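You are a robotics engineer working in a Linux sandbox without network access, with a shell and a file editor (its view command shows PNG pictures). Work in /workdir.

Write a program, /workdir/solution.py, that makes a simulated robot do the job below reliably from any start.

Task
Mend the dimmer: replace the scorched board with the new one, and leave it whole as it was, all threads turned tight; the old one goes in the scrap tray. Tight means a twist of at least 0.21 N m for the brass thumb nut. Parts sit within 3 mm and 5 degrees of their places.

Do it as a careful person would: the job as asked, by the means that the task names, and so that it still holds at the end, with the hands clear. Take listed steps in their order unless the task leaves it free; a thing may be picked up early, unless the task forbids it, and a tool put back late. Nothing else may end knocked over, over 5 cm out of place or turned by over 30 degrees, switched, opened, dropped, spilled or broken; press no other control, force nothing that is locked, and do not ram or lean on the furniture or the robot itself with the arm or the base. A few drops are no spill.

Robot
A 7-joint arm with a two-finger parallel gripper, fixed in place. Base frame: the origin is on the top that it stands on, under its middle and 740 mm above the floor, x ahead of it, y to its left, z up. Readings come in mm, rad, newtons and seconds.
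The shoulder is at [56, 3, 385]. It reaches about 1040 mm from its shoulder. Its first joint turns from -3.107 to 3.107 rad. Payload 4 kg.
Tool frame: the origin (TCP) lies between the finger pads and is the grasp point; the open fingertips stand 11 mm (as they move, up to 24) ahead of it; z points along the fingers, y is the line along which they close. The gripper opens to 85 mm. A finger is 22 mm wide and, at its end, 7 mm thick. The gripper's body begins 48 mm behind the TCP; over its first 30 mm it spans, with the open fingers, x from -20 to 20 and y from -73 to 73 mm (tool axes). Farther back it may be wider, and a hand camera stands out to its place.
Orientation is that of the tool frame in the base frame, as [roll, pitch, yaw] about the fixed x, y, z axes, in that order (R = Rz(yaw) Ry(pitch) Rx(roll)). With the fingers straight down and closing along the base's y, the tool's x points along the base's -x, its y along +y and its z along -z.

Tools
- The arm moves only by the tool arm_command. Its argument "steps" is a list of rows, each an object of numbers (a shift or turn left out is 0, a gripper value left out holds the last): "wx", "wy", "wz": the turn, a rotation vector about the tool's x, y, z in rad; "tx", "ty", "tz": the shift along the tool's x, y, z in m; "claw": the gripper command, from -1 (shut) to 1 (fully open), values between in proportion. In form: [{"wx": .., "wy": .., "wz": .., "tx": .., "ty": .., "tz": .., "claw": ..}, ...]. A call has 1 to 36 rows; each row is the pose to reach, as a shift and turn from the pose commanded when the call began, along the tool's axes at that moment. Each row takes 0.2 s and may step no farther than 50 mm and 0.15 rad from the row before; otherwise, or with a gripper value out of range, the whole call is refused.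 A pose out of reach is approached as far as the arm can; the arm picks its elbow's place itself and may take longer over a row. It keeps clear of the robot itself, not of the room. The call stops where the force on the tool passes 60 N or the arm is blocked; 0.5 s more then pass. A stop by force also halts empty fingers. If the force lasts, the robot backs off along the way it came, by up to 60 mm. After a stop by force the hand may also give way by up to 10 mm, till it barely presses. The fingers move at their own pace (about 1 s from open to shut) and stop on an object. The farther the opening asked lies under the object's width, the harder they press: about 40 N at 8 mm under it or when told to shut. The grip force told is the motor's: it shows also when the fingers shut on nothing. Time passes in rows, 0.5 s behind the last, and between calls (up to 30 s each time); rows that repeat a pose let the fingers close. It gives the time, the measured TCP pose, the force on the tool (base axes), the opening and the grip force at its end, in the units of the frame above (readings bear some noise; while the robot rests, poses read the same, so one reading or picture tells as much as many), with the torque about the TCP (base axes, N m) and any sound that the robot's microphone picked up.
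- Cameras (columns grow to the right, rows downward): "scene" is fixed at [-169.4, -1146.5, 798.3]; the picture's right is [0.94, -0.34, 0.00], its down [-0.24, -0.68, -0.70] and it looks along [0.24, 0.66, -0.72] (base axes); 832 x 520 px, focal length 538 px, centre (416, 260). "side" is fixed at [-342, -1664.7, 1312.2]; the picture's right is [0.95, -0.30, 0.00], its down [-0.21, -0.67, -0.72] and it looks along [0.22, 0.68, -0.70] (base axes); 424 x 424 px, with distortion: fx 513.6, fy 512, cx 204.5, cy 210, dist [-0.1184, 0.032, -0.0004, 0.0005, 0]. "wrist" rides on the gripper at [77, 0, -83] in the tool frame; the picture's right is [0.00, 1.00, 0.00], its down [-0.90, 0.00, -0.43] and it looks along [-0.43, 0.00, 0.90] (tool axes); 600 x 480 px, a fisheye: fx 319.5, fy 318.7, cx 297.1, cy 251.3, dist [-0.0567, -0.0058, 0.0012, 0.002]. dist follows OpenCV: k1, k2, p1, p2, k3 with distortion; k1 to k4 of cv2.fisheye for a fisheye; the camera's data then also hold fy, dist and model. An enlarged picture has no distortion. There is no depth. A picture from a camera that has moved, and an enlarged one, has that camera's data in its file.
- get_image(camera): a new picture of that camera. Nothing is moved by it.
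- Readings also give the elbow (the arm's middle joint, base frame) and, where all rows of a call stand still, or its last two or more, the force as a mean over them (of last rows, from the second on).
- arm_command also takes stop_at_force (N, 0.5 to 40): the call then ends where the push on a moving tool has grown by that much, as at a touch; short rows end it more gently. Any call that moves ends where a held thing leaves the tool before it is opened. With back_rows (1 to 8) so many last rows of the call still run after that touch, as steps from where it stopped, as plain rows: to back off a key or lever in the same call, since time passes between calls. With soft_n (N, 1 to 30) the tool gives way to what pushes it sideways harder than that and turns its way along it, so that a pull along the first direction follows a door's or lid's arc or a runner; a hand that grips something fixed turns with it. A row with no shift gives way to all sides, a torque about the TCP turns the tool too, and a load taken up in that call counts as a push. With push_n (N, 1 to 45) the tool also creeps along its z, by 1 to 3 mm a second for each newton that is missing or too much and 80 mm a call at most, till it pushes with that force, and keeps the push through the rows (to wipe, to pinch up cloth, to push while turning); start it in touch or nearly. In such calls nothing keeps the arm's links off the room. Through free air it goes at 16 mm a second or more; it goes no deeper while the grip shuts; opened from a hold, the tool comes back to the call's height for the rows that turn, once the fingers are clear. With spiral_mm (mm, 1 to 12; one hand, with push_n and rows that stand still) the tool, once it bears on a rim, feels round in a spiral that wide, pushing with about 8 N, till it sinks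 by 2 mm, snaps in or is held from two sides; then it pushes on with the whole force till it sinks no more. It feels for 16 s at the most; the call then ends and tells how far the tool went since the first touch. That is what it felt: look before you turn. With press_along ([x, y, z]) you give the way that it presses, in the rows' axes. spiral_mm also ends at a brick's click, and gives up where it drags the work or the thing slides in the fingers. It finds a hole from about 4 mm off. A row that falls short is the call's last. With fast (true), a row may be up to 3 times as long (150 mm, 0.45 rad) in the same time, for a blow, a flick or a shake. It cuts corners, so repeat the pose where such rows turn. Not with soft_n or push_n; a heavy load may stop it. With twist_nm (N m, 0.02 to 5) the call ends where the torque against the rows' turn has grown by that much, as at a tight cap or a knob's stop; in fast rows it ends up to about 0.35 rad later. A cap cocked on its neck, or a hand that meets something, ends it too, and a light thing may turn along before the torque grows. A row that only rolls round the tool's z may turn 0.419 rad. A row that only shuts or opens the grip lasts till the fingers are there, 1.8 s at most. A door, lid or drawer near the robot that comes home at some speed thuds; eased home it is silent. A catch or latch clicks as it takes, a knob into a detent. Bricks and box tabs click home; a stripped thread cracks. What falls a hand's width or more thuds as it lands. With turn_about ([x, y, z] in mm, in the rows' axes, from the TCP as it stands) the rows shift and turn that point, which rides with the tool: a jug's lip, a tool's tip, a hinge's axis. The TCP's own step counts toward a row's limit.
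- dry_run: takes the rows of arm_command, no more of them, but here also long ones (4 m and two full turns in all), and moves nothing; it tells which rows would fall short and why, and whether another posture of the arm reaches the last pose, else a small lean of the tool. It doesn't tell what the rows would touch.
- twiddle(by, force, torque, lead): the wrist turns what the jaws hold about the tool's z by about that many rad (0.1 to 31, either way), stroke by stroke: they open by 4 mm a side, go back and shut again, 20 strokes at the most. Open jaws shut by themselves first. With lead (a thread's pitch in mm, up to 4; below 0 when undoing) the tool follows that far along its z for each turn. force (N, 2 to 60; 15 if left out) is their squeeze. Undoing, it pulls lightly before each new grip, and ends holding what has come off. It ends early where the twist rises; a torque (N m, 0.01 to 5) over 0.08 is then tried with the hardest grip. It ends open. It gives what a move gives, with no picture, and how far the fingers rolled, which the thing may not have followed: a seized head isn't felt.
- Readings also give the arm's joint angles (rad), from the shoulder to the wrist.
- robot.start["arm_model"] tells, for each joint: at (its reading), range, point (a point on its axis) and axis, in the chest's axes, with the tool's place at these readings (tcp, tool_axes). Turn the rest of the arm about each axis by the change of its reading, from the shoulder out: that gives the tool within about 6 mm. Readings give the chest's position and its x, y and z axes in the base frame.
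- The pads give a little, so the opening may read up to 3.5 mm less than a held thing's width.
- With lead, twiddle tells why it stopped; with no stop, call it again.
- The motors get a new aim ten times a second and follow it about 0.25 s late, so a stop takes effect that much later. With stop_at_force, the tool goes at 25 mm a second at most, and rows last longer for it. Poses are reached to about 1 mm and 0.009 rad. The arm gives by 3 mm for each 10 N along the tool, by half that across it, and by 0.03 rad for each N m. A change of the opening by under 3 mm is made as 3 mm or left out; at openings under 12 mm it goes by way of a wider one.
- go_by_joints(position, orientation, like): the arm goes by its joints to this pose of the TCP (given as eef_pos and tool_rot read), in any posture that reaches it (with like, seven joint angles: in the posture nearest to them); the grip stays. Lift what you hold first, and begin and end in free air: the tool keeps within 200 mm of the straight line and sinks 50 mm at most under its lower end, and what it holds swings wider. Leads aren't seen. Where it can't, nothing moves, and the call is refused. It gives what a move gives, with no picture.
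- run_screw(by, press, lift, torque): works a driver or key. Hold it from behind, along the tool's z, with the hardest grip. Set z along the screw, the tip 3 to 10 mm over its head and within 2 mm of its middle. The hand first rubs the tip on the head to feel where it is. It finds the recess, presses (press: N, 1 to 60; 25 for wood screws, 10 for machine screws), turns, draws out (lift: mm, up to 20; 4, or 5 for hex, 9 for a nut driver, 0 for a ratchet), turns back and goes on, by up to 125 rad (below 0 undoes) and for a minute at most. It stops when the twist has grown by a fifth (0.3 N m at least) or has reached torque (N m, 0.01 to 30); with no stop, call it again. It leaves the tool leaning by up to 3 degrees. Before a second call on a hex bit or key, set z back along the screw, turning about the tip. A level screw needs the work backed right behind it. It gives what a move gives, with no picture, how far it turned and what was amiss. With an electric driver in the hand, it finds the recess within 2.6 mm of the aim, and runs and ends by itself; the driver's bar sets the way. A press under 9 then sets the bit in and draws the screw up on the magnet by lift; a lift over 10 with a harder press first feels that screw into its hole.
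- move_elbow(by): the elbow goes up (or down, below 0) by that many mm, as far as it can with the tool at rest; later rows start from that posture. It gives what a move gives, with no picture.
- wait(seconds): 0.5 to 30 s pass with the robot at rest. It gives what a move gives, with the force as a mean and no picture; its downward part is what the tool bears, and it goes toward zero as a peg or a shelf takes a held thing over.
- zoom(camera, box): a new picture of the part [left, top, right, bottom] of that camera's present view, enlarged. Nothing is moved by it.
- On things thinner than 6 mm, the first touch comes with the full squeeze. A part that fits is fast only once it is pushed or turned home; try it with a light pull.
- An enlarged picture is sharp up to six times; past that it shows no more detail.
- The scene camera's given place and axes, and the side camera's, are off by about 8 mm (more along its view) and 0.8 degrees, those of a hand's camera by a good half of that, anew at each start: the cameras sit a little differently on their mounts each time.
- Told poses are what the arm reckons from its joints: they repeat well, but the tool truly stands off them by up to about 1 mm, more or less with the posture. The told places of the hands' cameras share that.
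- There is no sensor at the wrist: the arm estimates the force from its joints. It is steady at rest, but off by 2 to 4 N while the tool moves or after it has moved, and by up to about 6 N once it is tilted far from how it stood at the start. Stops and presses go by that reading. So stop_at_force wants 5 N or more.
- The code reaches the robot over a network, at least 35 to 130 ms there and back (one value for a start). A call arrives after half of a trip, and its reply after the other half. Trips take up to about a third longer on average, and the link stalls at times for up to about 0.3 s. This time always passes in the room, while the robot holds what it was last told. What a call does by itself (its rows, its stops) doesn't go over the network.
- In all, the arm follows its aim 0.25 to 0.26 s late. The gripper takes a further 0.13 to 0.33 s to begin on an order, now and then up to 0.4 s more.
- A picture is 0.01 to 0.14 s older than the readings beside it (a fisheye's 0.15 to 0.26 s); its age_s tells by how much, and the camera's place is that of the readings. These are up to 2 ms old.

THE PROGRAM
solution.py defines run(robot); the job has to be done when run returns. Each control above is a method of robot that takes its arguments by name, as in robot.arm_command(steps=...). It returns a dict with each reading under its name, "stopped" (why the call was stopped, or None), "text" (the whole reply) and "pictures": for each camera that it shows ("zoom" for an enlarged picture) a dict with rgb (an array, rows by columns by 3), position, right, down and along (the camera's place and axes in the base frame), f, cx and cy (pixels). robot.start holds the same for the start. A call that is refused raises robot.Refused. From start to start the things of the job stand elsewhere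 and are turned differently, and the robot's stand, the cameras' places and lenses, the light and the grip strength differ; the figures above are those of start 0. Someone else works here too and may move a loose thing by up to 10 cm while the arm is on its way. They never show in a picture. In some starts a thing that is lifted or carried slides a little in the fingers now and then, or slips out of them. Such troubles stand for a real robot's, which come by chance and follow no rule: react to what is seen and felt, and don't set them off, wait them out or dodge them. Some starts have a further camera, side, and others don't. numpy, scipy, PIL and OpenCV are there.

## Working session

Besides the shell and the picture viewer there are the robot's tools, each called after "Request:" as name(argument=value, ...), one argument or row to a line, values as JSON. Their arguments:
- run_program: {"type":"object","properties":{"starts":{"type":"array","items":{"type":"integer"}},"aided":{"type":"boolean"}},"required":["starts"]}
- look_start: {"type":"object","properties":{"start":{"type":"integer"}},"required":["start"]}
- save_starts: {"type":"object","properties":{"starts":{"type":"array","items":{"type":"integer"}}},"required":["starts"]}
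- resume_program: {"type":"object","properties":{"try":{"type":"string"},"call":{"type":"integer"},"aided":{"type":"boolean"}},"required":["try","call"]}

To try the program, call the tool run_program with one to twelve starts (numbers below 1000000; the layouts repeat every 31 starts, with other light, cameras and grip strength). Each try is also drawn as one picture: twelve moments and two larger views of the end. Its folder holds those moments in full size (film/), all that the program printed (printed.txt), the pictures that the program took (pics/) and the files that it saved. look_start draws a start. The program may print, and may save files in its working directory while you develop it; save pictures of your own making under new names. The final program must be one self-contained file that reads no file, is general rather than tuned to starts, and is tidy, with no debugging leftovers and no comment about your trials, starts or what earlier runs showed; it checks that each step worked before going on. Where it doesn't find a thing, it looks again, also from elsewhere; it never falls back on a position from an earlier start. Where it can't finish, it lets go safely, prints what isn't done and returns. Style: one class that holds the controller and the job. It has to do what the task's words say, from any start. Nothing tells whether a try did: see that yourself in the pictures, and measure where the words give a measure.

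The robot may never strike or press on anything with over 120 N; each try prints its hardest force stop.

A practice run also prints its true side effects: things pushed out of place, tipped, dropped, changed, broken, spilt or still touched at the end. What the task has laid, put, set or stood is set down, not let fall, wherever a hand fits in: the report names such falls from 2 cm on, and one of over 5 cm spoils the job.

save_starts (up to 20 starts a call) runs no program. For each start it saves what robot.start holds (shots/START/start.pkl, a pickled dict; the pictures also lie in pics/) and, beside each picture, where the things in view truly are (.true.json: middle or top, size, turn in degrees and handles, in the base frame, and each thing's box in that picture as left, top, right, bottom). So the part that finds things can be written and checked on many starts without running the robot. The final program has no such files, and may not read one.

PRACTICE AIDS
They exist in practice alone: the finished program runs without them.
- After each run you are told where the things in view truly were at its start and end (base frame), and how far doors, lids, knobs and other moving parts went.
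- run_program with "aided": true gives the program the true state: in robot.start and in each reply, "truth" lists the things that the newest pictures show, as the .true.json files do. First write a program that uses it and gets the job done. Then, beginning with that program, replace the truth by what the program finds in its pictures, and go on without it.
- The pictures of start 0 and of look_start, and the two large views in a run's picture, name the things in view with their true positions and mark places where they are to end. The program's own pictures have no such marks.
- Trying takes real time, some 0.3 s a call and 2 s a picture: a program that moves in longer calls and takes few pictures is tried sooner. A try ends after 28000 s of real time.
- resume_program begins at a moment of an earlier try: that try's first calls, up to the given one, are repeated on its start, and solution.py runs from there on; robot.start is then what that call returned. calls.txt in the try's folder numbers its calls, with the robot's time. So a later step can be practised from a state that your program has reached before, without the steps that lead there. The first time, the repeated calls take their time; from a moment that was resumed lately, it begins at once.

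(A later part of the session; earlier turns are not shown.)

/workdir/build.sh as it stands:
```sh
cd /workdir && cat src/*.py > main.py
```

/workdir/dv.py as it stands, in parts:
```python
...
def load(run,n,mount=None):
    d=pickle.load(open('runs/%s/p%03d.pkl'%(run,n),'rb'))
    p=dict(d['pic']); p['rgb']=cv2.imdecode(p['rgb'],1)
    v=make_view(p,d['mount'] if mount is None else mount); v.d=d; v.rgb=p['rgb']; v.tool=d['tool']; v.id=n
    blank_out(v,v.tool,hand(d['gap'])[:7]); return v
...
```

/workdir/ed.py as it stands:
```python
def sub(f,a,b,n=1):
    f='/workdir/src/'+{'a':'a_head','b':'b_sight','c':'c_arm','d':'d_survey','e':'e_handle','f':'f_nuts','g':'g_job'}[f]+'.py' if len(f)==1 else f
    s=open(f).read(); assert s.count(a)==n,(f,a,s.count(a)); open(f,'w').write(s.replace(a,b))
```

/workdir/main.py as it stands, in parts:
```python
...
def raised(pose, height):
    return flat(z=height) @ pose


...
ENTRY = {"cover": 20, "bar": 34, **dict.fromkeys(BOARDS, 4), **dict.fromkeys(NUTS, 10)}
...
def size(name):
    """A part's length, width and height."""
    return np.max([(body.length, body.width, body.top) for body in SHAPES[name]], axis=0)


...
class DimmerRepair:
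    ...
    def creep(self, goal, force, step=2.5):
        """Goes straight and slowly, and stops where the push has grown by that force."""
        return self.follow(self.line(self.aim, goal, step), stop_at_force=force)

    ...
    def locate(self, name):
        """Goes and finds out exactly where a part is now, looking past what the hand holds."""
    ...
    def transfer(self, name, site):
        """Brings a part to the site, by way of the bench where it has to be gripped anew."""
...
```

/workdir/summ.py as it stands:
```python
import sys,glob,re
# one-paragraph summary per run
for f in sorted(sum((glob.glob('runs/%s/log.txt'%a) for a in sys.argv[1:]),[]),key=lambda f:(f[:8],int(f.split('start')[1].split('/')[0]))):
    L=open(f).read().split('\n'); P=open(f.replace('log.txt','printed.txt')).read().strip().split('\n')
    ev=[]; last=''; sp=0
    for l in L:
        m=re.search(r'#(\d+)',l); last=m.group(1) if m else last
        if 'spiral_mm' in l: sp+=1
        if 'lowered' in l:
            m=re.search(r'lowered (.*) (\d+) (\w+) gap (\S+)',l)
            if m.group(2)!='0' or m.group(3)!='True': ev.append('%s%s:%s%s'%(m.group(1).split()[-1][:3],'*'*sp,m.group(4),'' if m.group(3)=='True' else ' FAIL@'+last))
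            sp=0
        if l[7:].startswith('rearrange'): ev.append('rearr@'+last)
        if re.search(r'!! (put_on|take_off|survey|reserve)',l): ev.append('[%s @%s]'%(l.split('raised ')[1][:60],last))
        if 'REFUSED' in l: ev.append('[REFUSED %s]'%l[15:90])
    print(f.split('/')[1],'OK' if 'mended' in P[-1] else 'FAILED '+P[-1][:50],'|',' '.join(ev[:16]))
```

```bash
cd /workdir && f=runs/042_start86/log.txt; n=$(grep -n "does not show" $f | head -1 | cut -d: -f1); sed -n "$((n-12)),$((n+12))p" $f | grep -v "miss \[" | sed 's/ q \[[^]]*\]//' | cut -c1-150; python - <<'E'
import pickle
for i in range(29,37):
    d=pickle.load(open('/workdir/runs/042_start86/p%03d.pkl'%i,'rb')); print(i,d['call'],[(t['centre'],t['tilt']) for t in d['truth'] or [] if 'nut' in t['name'] and t['centre'][2]<100])
E
echo; f=runs/042_start89/log.txt; n=$(grep -n "lowered bar 34" $f | head -1 | cut -d: -f1); sed -n "$((n-42)),$((n+6))p" $f | grep -v "miss \[" | sed 's/ q \[[^]]*\]//; s/, .press_along[^}]*//' | cut -c1-230
```

```text
[ 343]  fit p031 nut  q 0.27 n 253 [284.97 239.34   8.06 -68.99] change [ 0.79  2.64 -1.19 12.58 -1.19 -0.03]
[ 343]  fit p031 nut  q 0.33 n 258 [285.57 239.87   7.51 -70.11] change [-0.28  0.7   0.62  5.77  1.14 -0.06]
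[ 343]  fit p031 nut  q 0.19 n 266 [287.15 235.08  14.3  -45.5 ] change [ 0.03 -0.   -1.87  0.    1.33  0.  ]
[ 344]  fit p031 nut  q 0.24 n 268 [287.42 233.52  14.3  -40.77] change [ 1.3  -0.   -0.9   0.   -4.74  0.  ]
[ 344]  fit p031 nut  q 0.25 n 260 [287.63 235.64   7.94 -44.3 ] change [-0.02  2.76 -1.13 15.02  0.13 -0.05]
[ 344]  fit p031 nut  q 0.32 n 258 [287.68 236.37   7.68 -46.91] change [-0.47  0.4   0.47  3.42  2.71 -0.07]
[ 345] pick first nut
[ 358]   #125 arm_com 1  t 304.5 [278.3, 261.7, 178.4] F [0.3, -0.6, 0.1] gap 50.5 0.2 
[ 361]   #126 arm_com 16  t 308.4 [296.5, 244.7, 81.3] F [-1.0, 0.8, 2.1] gap 50.5 0.0 
[ 363]  fit p032 nut  q 0.03 n 74 [297.18 244.8   -0.   109.58] change [ 0.39 -1.08 -0.    0.    0.   -0.  ]
[ 363] !! pick raised the first nut does not show where it should
[ 363] !! take_off raised the first nut does not show where it should
[ 363] back_off
[ 363]   #129 arm_com 1  t 310.4 [296.5, 244.9, 81.8] F [-1.2, 0.7, 2.3] gap 50.5 0.0 
[ 364]   #130 arm_com 8 {'stop_at_force': 25} t 312.6 [296.2, 245.0, 121.6] F [0.0, 0.2, -1.2] gap 50.5 0.0 
[ 364] take_off first nut
[ 364] locate first nut
[ 365]   #131 arm_com 3  t 313.8 [294.0, 241.9, 109.6] F [-1.0, 0.0, 1.8] gap 50.5 0.1 
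[ 367]  fit p033 nut  q 0.02 n 74 [296.29 244.07  -0.   109.58] change [-0.  0.  0.  0.  0. -0.]
[ 369]  search [34] 5 140 score 0.92 [302.29 319.07  -0.   109.58] was [296.29 244.07  -0.   109.58] 0.1s
29 118 [([296.0, 244.0, 8.0], 0)]
30 121 [([296.0, 244.0, 8.0], 0)]
31 124 [([296.0, 244.0, 8.0], 0)]
32 128 [([302.0, 319.0, 8.0], 0)]
33 133 [([302.0, 319.0, 8.0], 0)]
34 134 [([302.0, 319.0, 8.0], 0)]
35 137 [([302.0, 319.0, 8.0], 0)]
36 141 [([302.0, 319.0, 8.0], 0)]

[ 679]   #310 arm_com 1  t 578.0 [280.7, 189.3, 26.6] F [0.4, 0.8, -0.2] gap 44.1 0.0 
[ 681]   #311 arm_com 1  t 579.5 [281.0, 189.2, 26.6] F [0.6, 1.6, -0.5] gap 24.1 35.3 
[ 684]  fit p065 bar HELD q 0.87 n 99 [280.43 188.82  -0.93  80.02] change [-0.14 -0.2  -0.93  0.   -0.38  0.13]
[ 684]  fit p065 bar HELD q 0.87 n 99 [280.43 188.82  -0.93  80.02] change [-0.14 -0.2  -0.93  0.   -0.38  0.13]
[ 684] set_down chassis
[ 684] locate chassis
[ 690]   #314 arm_com 20  t 585.7 [455.1, 154.8, 201.0] F [0.7, 0.7, -1.5] gap 24.1 36.0 
[ 694]   #315 arm_com 13  t 588.9 [633.3, 121.1, 201.6] F [-0.4, 1.4, -2.0] gap 24.1 35.3 
[ 700]  fit p066 chassis  q 0.78 n 455 [641.78   8.94   0.    17.59] change [ 0.96  0.38  0.   -0.    0.    0.03]
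[ 703]   #319 arm_com 9  t 593.7 [640.9, 7.7, 169.8] F [0.2, 0.2, -0.5] gap 24.1 35.8 
[ 707]  fit p067 bar HELD q 0.87 n 99 [640.47   7.06 143.38  17.49] change [-0.16 -0.22 -0.41  0.   -0.41  0.03]
[ 707]  fit p067 bar HELD q 0.87 n 99 [640.47   7.06 143.38  17.49] change [-0.16 -0.22 -0.4   0.   -0.41  0.03]
[ 709]   #322 arm_com 6 {'stop_at_force': 9} t 597.0 [641.0, 7.8, 143.6] F [1.4, 0.7, -1.2] gap 24.1 35.6 
[ 710]   #323 arm_com 1  t 597.9 [640.7, 7.8, 144.5] F [1.1, 0.9, -1.8] gap 24.1 35.4 
[ 711]   #324 arm_com 1  t 598.8 [641.6, 8.9, 142.9] F [1.0, 0.6, -1.7] gap 24.1 35.5 
[ 716]   #325 arm_com 20 {'stop_at_force': 5} t 603.7 [642.0, 8.6, 122.0] F [2.2, 0.3, -0.6] gap 24.1 36.0 ["stopped in row 20: the force on the tool changed by as much as was asked; the commanded pose now lies on the row's line, 
[ 720]  fit p068 bar HELD q 0.80 n 94 [641.41   7.64  95.62  17.59] change [-0.12 -0.2  -0.82  0.02  0.03  0.17]
[ 720]  fit p068 bar HELD q 0.80 n 94 [641.41   7.64  95.61  17.59] change [-0.12 -0.2  -0.83  0.02  0.03  0.17]
[ 728]   #328 arm_com 3 {'push_n': 6, 'spiral_mm': 3} t 610.8 [643.0, 10.0, 105.9] F [0.6, 0.4, 2.2] gap 24.1 36.2 ['the tool went since the first touch: [1.0, 1.5, -16.1]', 'stopped in row 3: it sank and bears again, or is held f
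[ 730]   #329 arm_com 6 {'stop_at_force': 5} t 612.1 [643.1, 9.9, 105.9] F [1.5, 1.1, -1.2] gap 24.1 36.2 ["stopped in row 3: the force on the tool changed by as much as was asked; the commanded pose now lies on the row's line, as
[ 733]  fit p069 bar HELD q 0.87 n 86 [642.53   9.18  79.22  17.2 ] change [-0.32 -0.19 -0.7   0.01  0.17  0.14]
[ 734]  fit p069 bar HELD q 0.87 n 86 [642.53   9.18  79.22  17.2 ] change [-0.32 -0.19 -0.7   0.01  0.17  0.14]
[ 741]   #332 arm_com 3 {'push_n': 6, 'spiral_mm': 3} t 618.8 [641.9, 9.5, 105.9] F [1.2, 1.9, 0.1] gap 24.1 35.5 ['the tool went since the first touch: [-1.6, -0.4, -0.1]', 'stopped in row 3: it sank and bears again, or is held f
[ 742]   #333 arm_com 6 {'stop_at_force': 5} t 620.3 [642.0, 9.2, 106.0] F [1.3, 1.7, -0.5] gap 24.1 36.2 ["stopped in row 4: the force on the tool changed by as much as was asked; the commanded pose now lies on the row's line, as
[ 746]  fit p070 bar HELD q 0.90 n 89 [641.59   8.39  79.39  17.22] change [-0.06 -0.19 -0.79  0.01  0.01  0.11]
[ 746]  fit p070 bar HELD q 0.90 n 89 [641.59   8.39  79.39  17.22] change [-0.06 -0.19 -0.79  0.01  0.01  0.11]
[ 772]   #336 arm_com 3 {'push_n': 6, 'spiral_mm': 3} t 639.0 [642.6, 10.5, 105.3] F [2.2, -6.4, 3.5] gap 24.1 35.9 ['the tool went since the first touch: [-0.2, 1.3, -0.4]']
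[ 772] lowered bar 34 True gap 0.7 [640.97   8.29  79.    17.56]
[ 774]   #337 arm_com 1  t 641.1 [642.3, 10.4, 105.2] F [-0.3, 0.7, -0.5] gap 44.1 0.1 
[ 775]   #338 arm_com 2  t 642.1 [640.4, 18.2, 157.6] F [0.4, 0.4, -1.0] gap 44.1 0.0 
[ 778]  fit p071 bar  q 0.88 n 179 [642.01   9.65  79.    17.57] change [1.4  0.99 0.   0.   0.   0.  ]
[ 778] put_on cover
```

```bash
cd /workdir && grep -il "crack" runs/04*/log.txt; python - <<'E'
from ed import sub
sub('g','''        if name not in self.mounted:
            self.transfer(name, "chassis")
''','''        if name in self.mounted:
            self.locate(name)
        else:
            self.transfer(name, "chassis")
''')
sub('g','''        for _ in range(6):
            try:''','''        for _ in range(8):
            try:''')
sub('c','''    def polar(self, pose):''','''    def grips(self, width):
        """Whether the shut fingers have stopped on something that wide."""
        return abs(self.gap - width) <= 5

    def polar(self, pose):''')
sub('e','''if self.held and abs(self.gap - self.grasp.width) > 5:''','''if self.held and not self.grips(self.grasp.width):''')
sub('e','''        if abs(self.gap - grasp.width) > 5:''','''        if not self.grips(grasp.width):''')
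sub('f','''and abs(self.gap - size(name)[0]) > 5:''','''and not self.grips(size(name)[0]):''')
sub('f','''                gripped = self.aim
                if not self.creep(raised(gripped, ENTRY[name] + 4), 7):
                    self.at[name] = self.tool @ inv(grasp.pose)
''','''                gripped = self.aim
                caught = self.creep(raised(gripped, ENTRY[name] + 4), 7)
                if not self.grips(grasp.width):
                    raise RuntimeError(f"the fingers slid off the {name}")
                if not caught:
                    self.at[name] = self.tool @ inv(grasp.pose)
''')
E
sh build.sh; python -c "import main"; awk 'length>100' main.py
```

```text
(no output)
```

Request:
run_program(
  starts=[97,98,99,100,101,102,103,104,105,106,107,108],
  aided=true,
)

```text
start 97: the program ran to its end; ended at 964 s after 554 calls; force stops 0; side effects: none; picture: runs/043_start97/film.png
truly, at the start (base frame, mm): dimmer chassis middle [398.0, 60.0, 57.0], turned -29.0 degrees; new board middle [182.0, 117.0, 24.0], turned -93.0 degrees; vented cover middle [398.0, 60.0, 72.0], turned -29.0 degrees; brass thumb nut middle [316.0, 106.0, 103.0], turned -29.0 degrees; brass thumb nut middle [480.0, 14.0, 103.0], turned -29.0 degrees; scrap top [735.0, 123.0, 4.0], turned -6.0 degrees; leaflet middle [371.0, 397.0, 133.0], turned -9.0 degrees
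truly, at the end (base frame, mm): dimmer chassis middle [397.0, 60.0, 57.0], turned -29.0 degrees; new board middle [397.0, 60.0, 54.0], turned -29.0 degrees; vented cover middle [397.0, 60.0, 72.0], turned -30.0 degrees; brass thumb nut middle [315.0, 106.0, 103.0], turned 5.0 degrees; brass thumb nut middle [479.0, 14.0, 103.0], turned 25.0 degrees; scorched board middle [736.0, 124.0, 28.0], turned -6.0 degrees; scrap top [735.0, 123.0, 4.0], turned -6.0 degrees; scrap tray middle [735.0, 123.0, 13.0], turned -6.0 degrees; leaflet middle [371.0, 397.0, 133.0], turned -9.0 degrees
The dimmer is mended.

start 98: the program ran to its end; ended at 973 s after 527 calls; force stops 0; side effects: none; picture: runs/043_start98/film.png
truly, at the start (base frame, mm): dimmer chassis middle [449.0, 78.0, 57.0], turned -54.0 degrees; new board middle [264.0, 70.0, 24.0], turned -79.0 degrees; vented cover middle [449.0, 78.0, 72.0], turned -54.0 degrees; brass thumb nut middle [394.0, 154.0, 103.0], turned -54.0 degrees; brass thumb nut middle [504.0, 2.0, 103.0], turned -54.0 degrees; scrap top [706.0, 120.0, 4.0], turned 8.0 degrees; leaflet middle [467.0, 442.0, 133.0], turned -3.0 degrees; parts bin middle [-15.0, 456.0, 63.0], turned 3.0 degrees
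truly, at the end (base frame, mm): dimmer chassis middle [449.0, 78.0, 57.0], turned -54.0 degrees; new board middle [449.0, 79.0, 54.0], turned -54.0 degrees; vented cover middle [450.0, 78.0, 72.0], turned -54.0 degrees; brass thumb nut middle [394.0, 154.0, 103.0], turned -20.0 degrees; brass thumb nut middle [504.0, 2.0, 103.0], turned -110.0 degrees; scorched board middle [707.0, 120.0, 28.0], turned 8.0 degrees; scrap top [706.0, 120.0, 4.0], turned 8.0 degrees; scrap tray middle [706.0, 120.0, 13.0], turned 8.0 degrees
The dimmer is mended.

start 99: the program ran to its end; ended at 958 s after 543 calls; force stops 0; side effects: none; picture: runs/043_start99/film.png
truly, at the start (base frame, mm): dimmer chassis middle [464.0, 76.0, 57.0], turned -45.0 degrees; new board middle [211.0, 64.0, 24.0], turned 86.0 degrees; vented cover middle [464.0, 76.0, 72.0], turned -45.0 degrees; brass thumb nut middle [396.0, 141.0, 103.0], turned -45.0 degrees; brass thumb nut middle [531.0, 10.0, 103.0], turned -45.0 degrees; scrap top [767.0, 110.0, 4.0], turned -25.0 degrees; leaflet middle [541.0, 445.0, 133.0], turned 7.0 degrees
truly, at the end (base frame, mm): dimmer chassis middle [463.0, 75.0, 57.0], turned -44.0 degrees; new board middle [464.0, 75.0, 54.0], turned -45.0 degrees; vented cover middle [464.0, 76.0, 72.0], turned -44.0 degrees; brass thumb nut middle [396.0, 141.0, 103.0], turned 1.0 degrees; brass thumb nut middle [530.0, 10.0, 103.0], turned 83.0 degrees; scorched board middle [768.0, 109.0, 28.0], turned -25.0 degrees; scrap top [767.0, 110.0, 4.0], turned -25.0 degrees; scrap tray middle [767.0, 110.0, 13.0], turned -25.0 degrees; leaflet middle [541.0, 445.0, 133.0], turned 7.0 degrees
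The dimmer is mended.

start 100: the program ran to its end; ended at 1408 s after 692 calls; force stops 0; side effects: none; picture: runs/043_start100/film.png
truly, at the start (base frame, mm): dimmer chassis middle [133.0, -655.0, 57.0], turned 75.0 degrees; new board middle [-41.0, -676.0, 24.0], turned 125.0 degrees; vented cover middle [133.0, -655.0, 72.0], turned 75.0 degrees; brass thumb nut middle [108.0, -746.0, 103.0], turned 75.0 degrees; brass thumb nut middle [157.0, -564.0, 103.0], turned 75.0 degrees; scrap top [92.0, -249.0, 4.0], turned -85.0 degrees; scrap tray middle [92.0, -249.0, 13.0], turned -85.0 degrees
truly, at the end (base frame, mm): dimmer chassis middle [132.0, -655.0, 57.0], turned 75.0 degrees; new board middle [132.0, -655.0, 54.0], turned 75.0 degrees; vented cover middle [132.0, -655.0, 72.0], turned 75.0 degrees; brass thumb nut middle [108.0, -746.0, 103.0], turned -167.0 degrees; brass thumb nut middle [157.0, -564.0, 103.0], turned 47.0 degrees; scorched board middle [93.0, -250.0, 28.0], turned 95.0 degrees; scrap top [92.0, -249.0, 4.0], turned -85.0 degrees; scrap tray middle [92.0, -249.0, 13.0], turned -85.0 degrees; leaflet middle [-244.0, -450.0, 133.0], turned 96.0 degrees
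Trouble: the old board is not between the fingers.
Trouble: the old board does not show where it should.
The dimmer is mended.

start 101: the program ran to its end; ended at 982 s after 523 calls; force stops 0; side effects: none; picture: runs/043_start101/film.png
truly, at the start (base frame, mm): dimmer chassis middle [324.0, 517.0, 57.0], turned -153.0 degrees; new board middle [405.0, 361.0, 24.0], turned -162.0 degrees; vented cover middle [324.0, 517.0, 72.0], turned -153.0 degrees; brass thumb nut middle [408.0, 559.0, 103.0], turned -153.0 degrees; brass thumb nut middle [240.0, 474.0, 103.0], turned -153.0 degrees; scrap top [142.0, 296.0, 4.0], turned 120.0 degrees; scrap tray middle [142.0, 296.0, 13.0], turned 120.0 degrees
truly, at the end (base frame, mm): dimmer chassis middle [324.0, 517.0, 57.0], turned -153.0 degrees; new board middle [325.0, 517.0, 54.0], turned -153.0 degrees; vented cover middle [324.0, 517.0, 72.0], turned -153.0 degrees; brass thumb nut middle [408.0, 559.0, 103.0], turned 107.0 degrees; brass thumb nut middle [240.0, 474.0, 103.0], turned 136.0 degrees; scorched board middle [143.0, 296.0, 28.0], turned -60.0 degrees; scrap top [142.0, 296.0, 4.0], turned 120.0 degrees; scrap tray middle [142.0, 296.0, 13.0], turned 120.0 degrees; leaflet middle [409.0, 92.0, 133.0], turned -134.0 degrees
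The dimmer is mended.

start 102: the program ran to its end; ended at 962 s after 545 calls; force stops 0; side effects: none; picture: runs/043_start102/film.png
truly, at the start (base frame, mm): dimmer chassis middle [494.0, 111.0, 57.0], turned -30.0 degrees; new board middle [261.0, 239.0, 24.0], turned 22.0 degrees; vented cover middle [494.0, 111.0, 72.0], turned -30.0 degrees; brass thumb nut middle [413.0, 158.0, 103.0], turned -30.0 degrees; brass thumb nut middle [576.0, 64.0, 103.0], turned -30.0 degrees; scrap top [807.0, 135.0, 4.0], turned -27.0 degrees; scrap tray middle [807.0, 135.0, 13.0], turned -27.0 degrees
truly, at the end (base frame, mm): dimmer chassis middle [495.0, 111.0, 57.0], turned -30.0 degrees; new board middle [494.0, 111.0, 54.0], turned -30.0 degrees; vented cover middle [495.0, 111.0, 72.0], turned -30.0 degrees; brass thumb nut middle [413.0, 158.0, 103.0], turned 32.0 degrees; brass thumb nut middle [576.0, 64.0, 103.0], turned 15.0 degrees; scorched board middle [795.0, 142.0, 28.0], turned -27.0 degrees; scrap top [807.0, 135.0, 4.0], turned -27.0 degrees; scrap tray middle [807.0, 135.0, 13.0], turned -27.0 degrees; leaflet middle [592.0, 379.0, 133.0], turned -4.0 degrees
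The dimmer is mended.

start 103: the program ran to its end; ended at 927 s after 509 calls; force stops 0; side effects: none; picture: runs/043_start103/film.png
truly, at the start (base frame, mm): dimmer chassis middle [363.0, 360.0, 57.0], turned 55.0 degrees; new board middle [122.0, 266.0, 24.0], turned 88.0 degrees; vented cover middle [363.0, 360.0, 72.0], turned 55.0 degrees; brass thumb nut middle [309.0, 283.0, 103.0], turned 55.0 degrees; brass thumb nut middle [417.0, 436.0, 103.0], turned 55.0 degrees; scrap top [534.0, 608.0, 4.0], turned 41.0 degrees; leaflet middle [45.0, 571.0, 133.0], turned 59.0 degrees
truly, at the end (base frame, mm): dimmer chassis middle [363.0, 360.0, 57.0], turned 55.0 degrees; new board middle [363.0, 360.0, 54.0], turned 55.0 degrees; vented cover middle [363.0, 359.0, 72.0], turned 55.0 degrees; brass thumb nut middle [309.0, 283.0, 103.0], turned 148.0 degrees; brass thumb nut middle [417.0, 436.0, 103.0], turned 84.0 degrees; scorched board middle [524.0, 599.0, 28.0], turned 41.0 degrees; scrap top [534.0, 608.0, 4.0], turned 41.0 degrees; scrap tray middle [534.0, 608.0, 13.0], turned 41.0 degrees; leaflet middle [45.0, 571.0, 133.0], turned 59.0 degrees
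The dimmer is mended.

start 104: the program ran to its end; ended at 1234 s after 644 calls; force stops 0; side effects: none; picture: runs/043_start104/film.png
truly, at the start (base frame, mm): dimmer chassis middle [339.0, 529.0, 57.0], turned -120.0 degrees; new board middle [545.0, 527.0, 24.0], turned -146.0 degrees; vented cover middle [339.0, 529.0, 72.0], turned -120.0 degrees; brass thumb nut middle [386.0, 610.0, 103.0], turned -120.0 degrees; brass thumb nut middle [292.0, 447.0, 103.0], turned -120.0 degrees; scrap top [175.0, 306.0, 4.0], turned 158.0 degrees; leaflet middle [505.0, 203.0, 133.0], turned -124.0 degrees
truly, at the end (base frame, mm): dimmer chassis middle [339.0, 528.0, 57.0], turned -120.0 degrees; new board middle [339.0, 529.0, 54.0], turned -120.0 degrees; vented cover middle [339.0, 529.0, 72.0], turned -120.0 degrees; brass thumb nut middle [386.0, 610.0, 103.0], turned -40.0 degrees; brass thumb nut middle [292.0, 447.0, 103.0], turned -11.0 degrees; scorched board middle [175.0, 307.0, 28.0], turned -21.0 degrees; scrap top [175.0, 306.0, 4.0], turned 158.0 degrees; scrap tray middle [175.0, 306.0, 13.0], turned 158.0 degrees; leaflet middle [505.0, 203.0, 133.0], turned -124.0 degrees
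Trouble: the new board is not between the fingers.
The dimmer is mended.

start 105: the program ran to its end; ended at 935 s after 529 calls; force stops 0; side effects: none; picture: runs/043_start105/film.png
truly, at the start (base frame, mm): dimmer chassis middle [396.0, 178.0, 57.0], turned -24.0 degrees; new board middle [181.0, 122.0, 24.0], turned 107.0 degrees; vented cover middle [396.0, 178.0, 72.0], turned -24.0 degrees; brass thumb nut middle [311.0, 217.0, 103.0], turned -24.0 degrees; brass thumb nut middle [482.0, 139.0, 103.0], turned -24.0 degrees; scrap top [722.0, 122.0, 4.0], turned 10.0 degrees; leaflet middle [374.0, 412.0, 133.0], turned -1.0 degrees
truly, at the end (base frame, mm): dimmer chassis middle [396.0, 177.0, 57.0], turned -25.0 degrees; new board middle [396.0, 177.0, 54.0], turned -25.0 degrees; vented cover middle [396.0, 177.0, 72.0], turned -25.0 degrees; brass thumb nut middle [311.0, 217.0, 103.0], turned 115.0 degrees; brass thumb nut middle [481.0, 138.0, 103.0], turned -14.0 degrees; scorched board middle [723.0, 122.0, 28.0], turned 10.0 degrees; scrap top [722.0, 122.0, 4.0], turned 10.0 degrees; leaflet middle [374.0, 412.0, 133.0], turned -1.0 degrees; scrap tray middle [722.0, 122.0, 13.0], turned 10.0 degrees
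The dimmer is mended.

start 106: the program ran to its end; ended at 954 s after 544 calls; force stops 0; side effects: none; picture: runs/043_start106/film.png
truly, at the start (base frame, mm): dimmer chassis middle [482.0, 189.0, 57.0], turned -4.0 degrees; new board middle [188.0, 246.0, 24.0], turned -9.0 degrees; vented cover middle [482.0, 189.0, 72.0], turned -4.0 degrees; brass thumb nut middle [388.0, 195.0, 103.0], turned -4.0 degrees; brass thumb nut middle [576.0, 183.0, 103.0], turned -4.0 degrees; scrap top [779.0, 129.0, 4.0], turned -30.0 degrees; leaflet middle [535.0, 432.0, 133.0], turned -14.0 degrees
truly, at the end (base frame, mm): dimmer chassis middle [482.0, 189.0, 57.0], turned -4.0 degrees; new board middle [482.0, 189.0, 54.0], turned -4.0 degrees; vented cover middle [482.0, 189.0, 72.0], turned -4.0 degrees; brass thumb nut middle [388.0, 195.0, 103.0], turned 45.0 degrees; brass thumb nut middle [576.0, 183.0, 103.0], turned 27.0 degrees; scorched board middle [780.0, 129.0, 28.0], turned 150.0 degrees; scrap top [779.0, 129.0, 4.0], turned -30.0 degrees; leaflet middle [535.0, 432.0, 133.0], turned -14.0 degrees; scrap tray middle [779.0, 129.0, 13.0], turned -30.0 degrees
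The dimmer is mended.

start 107: the program ran to its end; ended at 1479 s after 847 calls; force stops 0; side effects: none; picture: runs/043_start107/film.png
truly, at the start (base frame, mm): dimmer chassis middle [519.0, 9.0, 57.0], turned 69.0 degrees; new board middle [192.0, 133.0, 24.0], turned 24.0 degrees; vented cover middle [519.0, 9.0, 72.0], turned 69.0 degrees; brass thumb nut middle [485.0, -78.0, 103.0], turned 69.0 degrees; brass thumb nut middle [552.0, 97.0, 103.0], turned 69.0 degrees; scrap top [773.0, 60.0, 4.0], turned -37.0 degrees; scrap tray middle [773.0, 60.0, 13.0], turned -37.0 degrees; leaflet middle [478.0, 346.0, 133.0], turned 7.0 degrees
truly, at the end (base frame, mm): dimmer chassis middle [518.0, 9.0, 57.0], turned 69.0 degrees; new board middle [517.0, 9.0, 54.0], turned 69.0 degrees; vented cover middle [518.0, 10.0, 72.0], turned 68.0 degrees; brass thumb nut middle [484.0, -78.0, 103.0], turned 84.0 degrees; brass thumb nut middle [552.0, 97.0, 103.0], turned 96.0 degrees; scorched board middle [773.0, 60.0, 28.0], turned -38.0 degrees; scrap top [773.0, 60.0, 4.0], turned -37.0 degrees; leaflet middle [478.0, 346.0, 133.0], turned 7.0 degrees; scrap tray middle [773.0, 60.0, 13.0], turned -37.0 degrees
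Trouble: the dimmer did not show clearly enough to calibrate on.
Trouble: the dimmer did not show clearly enough to calibrate on.
Trouble: the dimmer did not show clearly enough to calibrate on.
Trouble: the dimmer did not show clearly enough to calibrate on.
Trouble: the dimmer did not show clearly enough to calibrate on.
The dimmer is mended.

start 108: the program ran to its end; ended at 1070 s after 572 calls; force stops 0; side effects: none; picture: runs/043_start108/film.png
truly, at the start (base frame, mm): dimmer chassis middle [528.0, 210.0, 57.0], turned -8.0 degrees; new board middle [516.0, -1.0, 24.0], turned -26.0 degrees; vented cover middle [528.0, 210.0, 72.0], turned -8.0 degrees; brass thumb nut middle [435.0, 222.0, 103.0], turned -8.0 degrees; brass thumb nut middle [621.0, 197.0, 103.0], turned -8.0 degrees; scrap top [825.0, 220.0, 4.0], turned -18.0 degrees; parts bin middle [35.0, 456.0, 63.0], turned 3.0 degrees; leaflet middle [546.0, 431.0, 133.0], turned 2.0 degrees
truly, at the end (base frame, mm): dimmer chassis middle [528.0, 209.0, 57.0], turned -8.0 degrees; new board middle [527.0, 209.0, 54.0], turned -8.0 degrees; vented cover middle [529.0, 210.0, 72.0], turned -8.0 degrees; brass thumb nut middle [435.0, 222.0, 103.0], turned 10.0 degrees; brass thumb nut middle [621.0, 197.0, 103.0], turned -72.0 degrees; scorched board middle [812.0, 223.0, 28.0], turned -18.0 degrees; scrap top [825.0, 220.0, 4.0], turned -18.0 degrees; leaflet middle [546.0, 431.0, 133.0], turned 2.0 degrees; scrap tray middle [825.0, 220.0, 13.0], turned -18.0 degrees; masking tape middle [895.0, 456.0, 13.0], turned 0.0 degrees
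Trouble: the new board is not between the fingers.
The dimmer is mended.
```

```bash
cd /workdir; python summ.py '043_*' | cut -c1-250 | grep -v start107; grep -c leant runs/043_*/log.txt | grep -v ":0"; grep "fit p\|search\|calibrate" runs/043_start107/log.txt | cut -c1-150 | head -64
```

```text
043_start97 OK | boa:-0.3 bar:0.1 cov:-0.1 nut:-0.8 nut:-0.7
043_start98 OK | boa:0.5 bar:-0.0 cov:-0.3 nut:-0.8 nut:-1.0
043_start99 OK | rearr@281 boa:0.4 rearr@298 bar:-0.2 cov:-0.3 nut:-0.5 nut:-0.8
043_start100 OK | [the old board is not between the fingers @266] [the old board does not show where it should @348] boa:0.2 bar:0.6 cov:-0.0 nut:-0.2 nut:-0.6
043_start101 OK | boa:-0.1 bar:0.3 cov:-0.5 nut:-0.6 nut:-0.8
043_start102 OK | boa:0.2 bar:-0.1 cov:-0.1 nut:-0.8 nut:-0.9
043_start103 OK | boa:-0.2 bar:0.0 cov:0.1 nut:-0.3 nut:-0.6
043_start104 OK | [the new board is not between the fingers @281] boa***:9.8 FAIL@339 boa:0.1 bar*:-0.1 cov*:-0.7 nut:-0.4 nut:-0.8
043_start105 OK | boa:0.1 bar:0.4 cov:-0.1 nut:-0.6 nut:-0.9
043_start106 OK | boa:0.3 bar:0.6 cov:0.2 nut:-0.5 nut:-0.2
043_start108 OK | [the new board is not between the fingers @279] boa:0.4 bar:0.3 cov:0.0 nut:-0.5 nut:-0.6
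[  53]  search [1, 2, 3, 4, 5, 6, 7, 8] 35 650 score 0.38 [515.53   4.08   0.    66.  ] was [505.53 129.08   0.     0.  ] 3.7s
[  54]  search [1, 2, 3, 4, 5, 6, 7, 8] 7 650 score 0.70 [770.53  54.08   0.   -36.  ] was [505.53 129.08   0.     0.  ] 0.6s
[  55]  search [1, 2, 3, 4, 5, 6, 7, 8] 8 650 score 0.56 [195.53 124.08   0.    24.  ] was [505.53 129.08   0.     0.  ] 1.7s
[  56] calibrate
[  62]  fit p009 cover  q 0.71 n 157 [522.79  -0.09  24.    69.11] change [-0.86 -8.32  0.    0.   -0.    3.11]
[  89]  fit p010 ?  q 0.93 n 338 [512.1    0.35  19.04  69.01] change [-3.4  10.14 -4.96 -0.47  0.55 -0.09]
[  89]  fit p011 ?  q 0.48 n 337 [525.82   3.43  19.98  69.12] change [ 4.38 -1.58 -4.02 -0.53  1.07  0.02]
[  89]  fit p012 ?  q 0.20 n 267 [512.34   1.55  35.76  68.76] change [-2.19 10.34 11.76  0.5  -1.31 -0.34]
[  89]  fit p013 ?  q 0.51 n 334 [509.33  -3.51  29.32  69.6 ] change [-7.99 11.35  5.32  1.65  1.89  0.47]
[  89]  fit p014 ?  q 0.88 n 326 [515.72  -0.02  19.33  69.02] change [-2.45  6.63 -4.67 -0.77  0.21 -0.09]
[  89]  fit p015 ?  q 0.94 n 326 [522.96   0.6   20.03  69.03] change [ 0.71  0.08 -3.97 -0.67 -0.16 -0.07]
[  90]  fit p016 ?  q 0.95 n 334 [527.23   7.31  19.3   69.04] change [ 8.5  -1.51 -4.7  -0.15 -0.75 -0.07]
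[  90] !! calibrate raised the dimmer did not show clearly enough to calibrate on
[  90] !! survey raised the dimmer did not show clearly enough to calibrate on
[ 130]  search [17, 18, 19, 20, 21, 22, 23, 24] 35 650 score 0.39 [515.96  -0.21   0.    66.  ] was [505.96 129.79   0.     0.  ] 1.3s
[ 130]  search [17, 18, 19, 20, 21, 22, 23, 24] 7 650 score 0.69 [770.96  49.79   0.   -36.  ] was [505.96 129.79   0.     0.  ] 0.3s
[ 131]  search [17, 18, 19, 20, 21, 22, 23, 24] 8 650 score 0.56 [195.96 124.79   0.    24.  ] was [505.96 129.79   0.     0.  ] 0.7s
[ 131] calibrate
[ 136]  fit p025 cover  q 0.73 n 156 [522.66  -0.1   24.    69.09] change [ 2.82 -6.08  0.    0.   -0.    3.09]
[ 161]  fit p026 ?  q 0.93 n 338 [512.19   0.26  18.77  69.02] change [-3.39  9.91 -5.23 -0.49  0.56 -0.07]
[ 161]  fit p027 ?  q 0.52 n 337 [526.1    3.33  19.97  69.13] change [ 4.44 -1.99 -4.03 -0.38  1.2   0.04]
[ 162]  fit p028 ?  q 0.24 n 264 [512.7    1.76  35.57  68.74] change [-1.82  9.96 11.57  0.27 -1.33 -0.34]
[ 162]  fit p029 ?  q 0.33 n 333 [510.37  -1.56  28.97  69.09] change [-5.75 10.96  4.97  1.11  0.82 -0.01]
[ 162]  fit p030 ?  q 0.89 n 326 [515.71  -0.05  19.23  69.  ] change [-2.43  6.5  -4.77 -0.74  0.19 -0.09]
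[ 162]  fit p031 ?  q 0.94 n 325 [522.79   0.52  20.08  69.03] change [ 0.63  0.1  -3.92 -0.68 -0.16 -0.06]
[ 162]  fit p032 ?  q 0.96 n 334 [527.12   7.33  19.32  69.04] change [ 8.54 -1.52 -4.68 -0.13 -0.76 -0.05]
[ 162] !! calibrate raised the dimmer did not show clearly enough to calibrate on
[ 162] !! survey raised the dimmer did not show clearly enough to calibrate on
[ 250]  search [33, 34, 35, 36, 37, 38, 39, 40] 35 650 score 0.39 [515.69  -0.81   0.    66.  ] was [505.69 129.19   0.     0.  ] 1.3s
[ 250]  search [33, 34, 35, 36, 37, 38, 39, 40] 7 650 score 0.68 [770.69  54.19   0.   -39.  ] was [505.69 129.19   0.     0.  ] 0.3s
[ 251]  search [33, 34, 35, 36, 37, 38, 39, 40] 8 650 score 0.57 [195.69 124.19   0.    24.  ] was [505.69 129.19   0.     0.  ] 0.7s
[ 251] calibrate
[ 262]  fit p041 cover  q 0.73 n 156 [522.51   0.08  24.    69.08] change [ 3.59 -5.87  0.    0.   -0.    3.08]
[ 307]  fit p042 ?  q 0.95 n 338 [512.14   0.33  18.94  69.01] change [-3.47  9.77 -5.06 -0.49  0.51 -0.08]
[ 307]  fit p043 ?  q 0.49 n 337 [526.05   3.34  19.9   69.09] change [ 4.31 -2.15 -4.1  -0.42  0.96  0.01]
[ 307]  fit p044 ?  q 0.23 n 263 [515.     3.5   33.27  69.2 ] change [ 0.52  8.24  9.27 -1.54  0.94  0.13]
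[ 307]  fit p045 ?  q 0.51 n 353 [509.21   5.67  26.64  69.06] change [ 0.48 14.42  2.64  3.76  0.74 -0.04]
[ 307]  fit p046 ?  q 0.88 n 325 [515.96   0.07  19.13  68.98] change [-2.35  6.12 -4.87 -0.76  0.12 -0.1 ]
[ 307]  fit p047 ?  q 0.94 n 324 [522.55   0.59  20.17  69.02] change [ 0.49  0.15 -3.84 -0.64 -0.17 -0.06]
[ 307]  fit p048 ?  q 0.95 n 334 [527.24   7.5   19.28  69.05] change [ 8.62 -1.77 -4.72 -0.15 -0.77 -0.03]
[ 307] !! calibrate raised the dimmer did not show clearly enough to calibrate on
[ 307] !! survey raised the dimmer did not show clearly enough to calibrate on
[ 370]  search [49, 50, 51, 52, 53, 54, 55, 56] 35 650 score 0.39 [512.06   3.04   0.    66.  ] was [507.06 128.04   0.     0.  ] 1.5s
[ 370]  search [49, 50, 51, 52, 53, 54, 55, 56] 7 650 score 0.70 [767.06  53.04   0.   -39.  ] was [507.06 128.04   0.     0.  ] 0.3s
[ 371]  search [49, 50, 51, 52, 53, 54, 55, 56] 8 650 score 0.55 [192.06 123.04   0.    24.  ] was [507.06 128.04   0.     0.  ] 0.8s
[ 371] calibrate
[ 379]  fit p057 cover  q 0.50 n 158 [520.85   0.73  24.    69.01] change [ 1.47 -8.97  0.    0.    0.    3.01]
[ 383]  search [58] 35 140 score 0.59 [521.06   0.04   0.    69.  ] was [512.06   3.04   0.    66.  ] 0.5s
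[ 386]  fit p059 cover  q 0.72 n 151 [524.11   4.63  24.    69.12] change [ 5.37 -1.21  0.   -0.    0.    0.12]
[ 429]  fit p060 ?  q 0.94 n 339 [512.14   0.19  18.59  69.01] change [-8.41  9.61 -5.41 -0.48  0.52 -0.11]
[ 429]  fit p061 ?  q 0.50 n 337 [525.95   3.39  19.82  69.15] change [-0.5  -2.16 -4.18 -0.43  1.23  0.04]
[ 429]  fit p062 ?  q 0.17 n 265 [512.18   2.93  35.41  68.9 ] change [-5.84 10.54 11.41  0.74 -0.57 -0.21]
[ 430]  fit p063 ?  q 0.39 n 334 [509.24   6.01  25.78  69.05] change [-4.   14.39  1.78  3.48  0.75 -0.09]
[ 430]  fit p064 ?  q 0.89 n 322 [516.11   0.23  19.39  69.01] change [-6.96  5.91 -4.61 -0.75  0.15 -0.11]
[ 430]  fit p065 ?  q 0.94 n 323 [522.64   0.62  19.66  69.04] change [-4.27 -0.06 -4.34 -0.65 -0.17 -0.08]
[ 430]  fit p066 ?  q 0.94 n 334 [527.03   7.75  19.16  69.06] change [ 3.96 -1.61 -4.84 -0.1  -0.79 -0.06]
[ 430] !! calibrate raised the dimmer did not show clearly enough to calibrate on
[ 430] !! survey raised the dimmer did not show clearly enough to calibrate on
[ 492]  search [67, 68, 69, 70, 71, 72, 73, 74] 35 650 score 0.38 [512.45   3.1    0.    66.  ] was [507.45 128.1    0.     0.  ] 1.4s
[ 492]  search [67, 68, 69, 70, 71, 72, 73, 74] 7 650 score 0.70 [767.45  53.1    0.   -39.  ] was [507.45 128.1    0.     0.  ] 0.3s
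[ 493]  search [67, 68, 69, 70, 71, 72, 73, 74] 8 650 score 0.55 [192.45 123.1    0.    24.  ] was [507.45 128.1    0.     0.  ] 0.7s
[ 493] calibrate
[ 501]  fit p075 cover  q 0.49 n 158 [521.17   0.54  24.    69.01] change [ 1.21 -9.01  0.    0.    0.    3.01]
[ 504]  search [76] 35 140 score 0.60 [521.45   0.1    0.    69.  ] was [512.45   3.1    0.    66.  ] 0.3s
```

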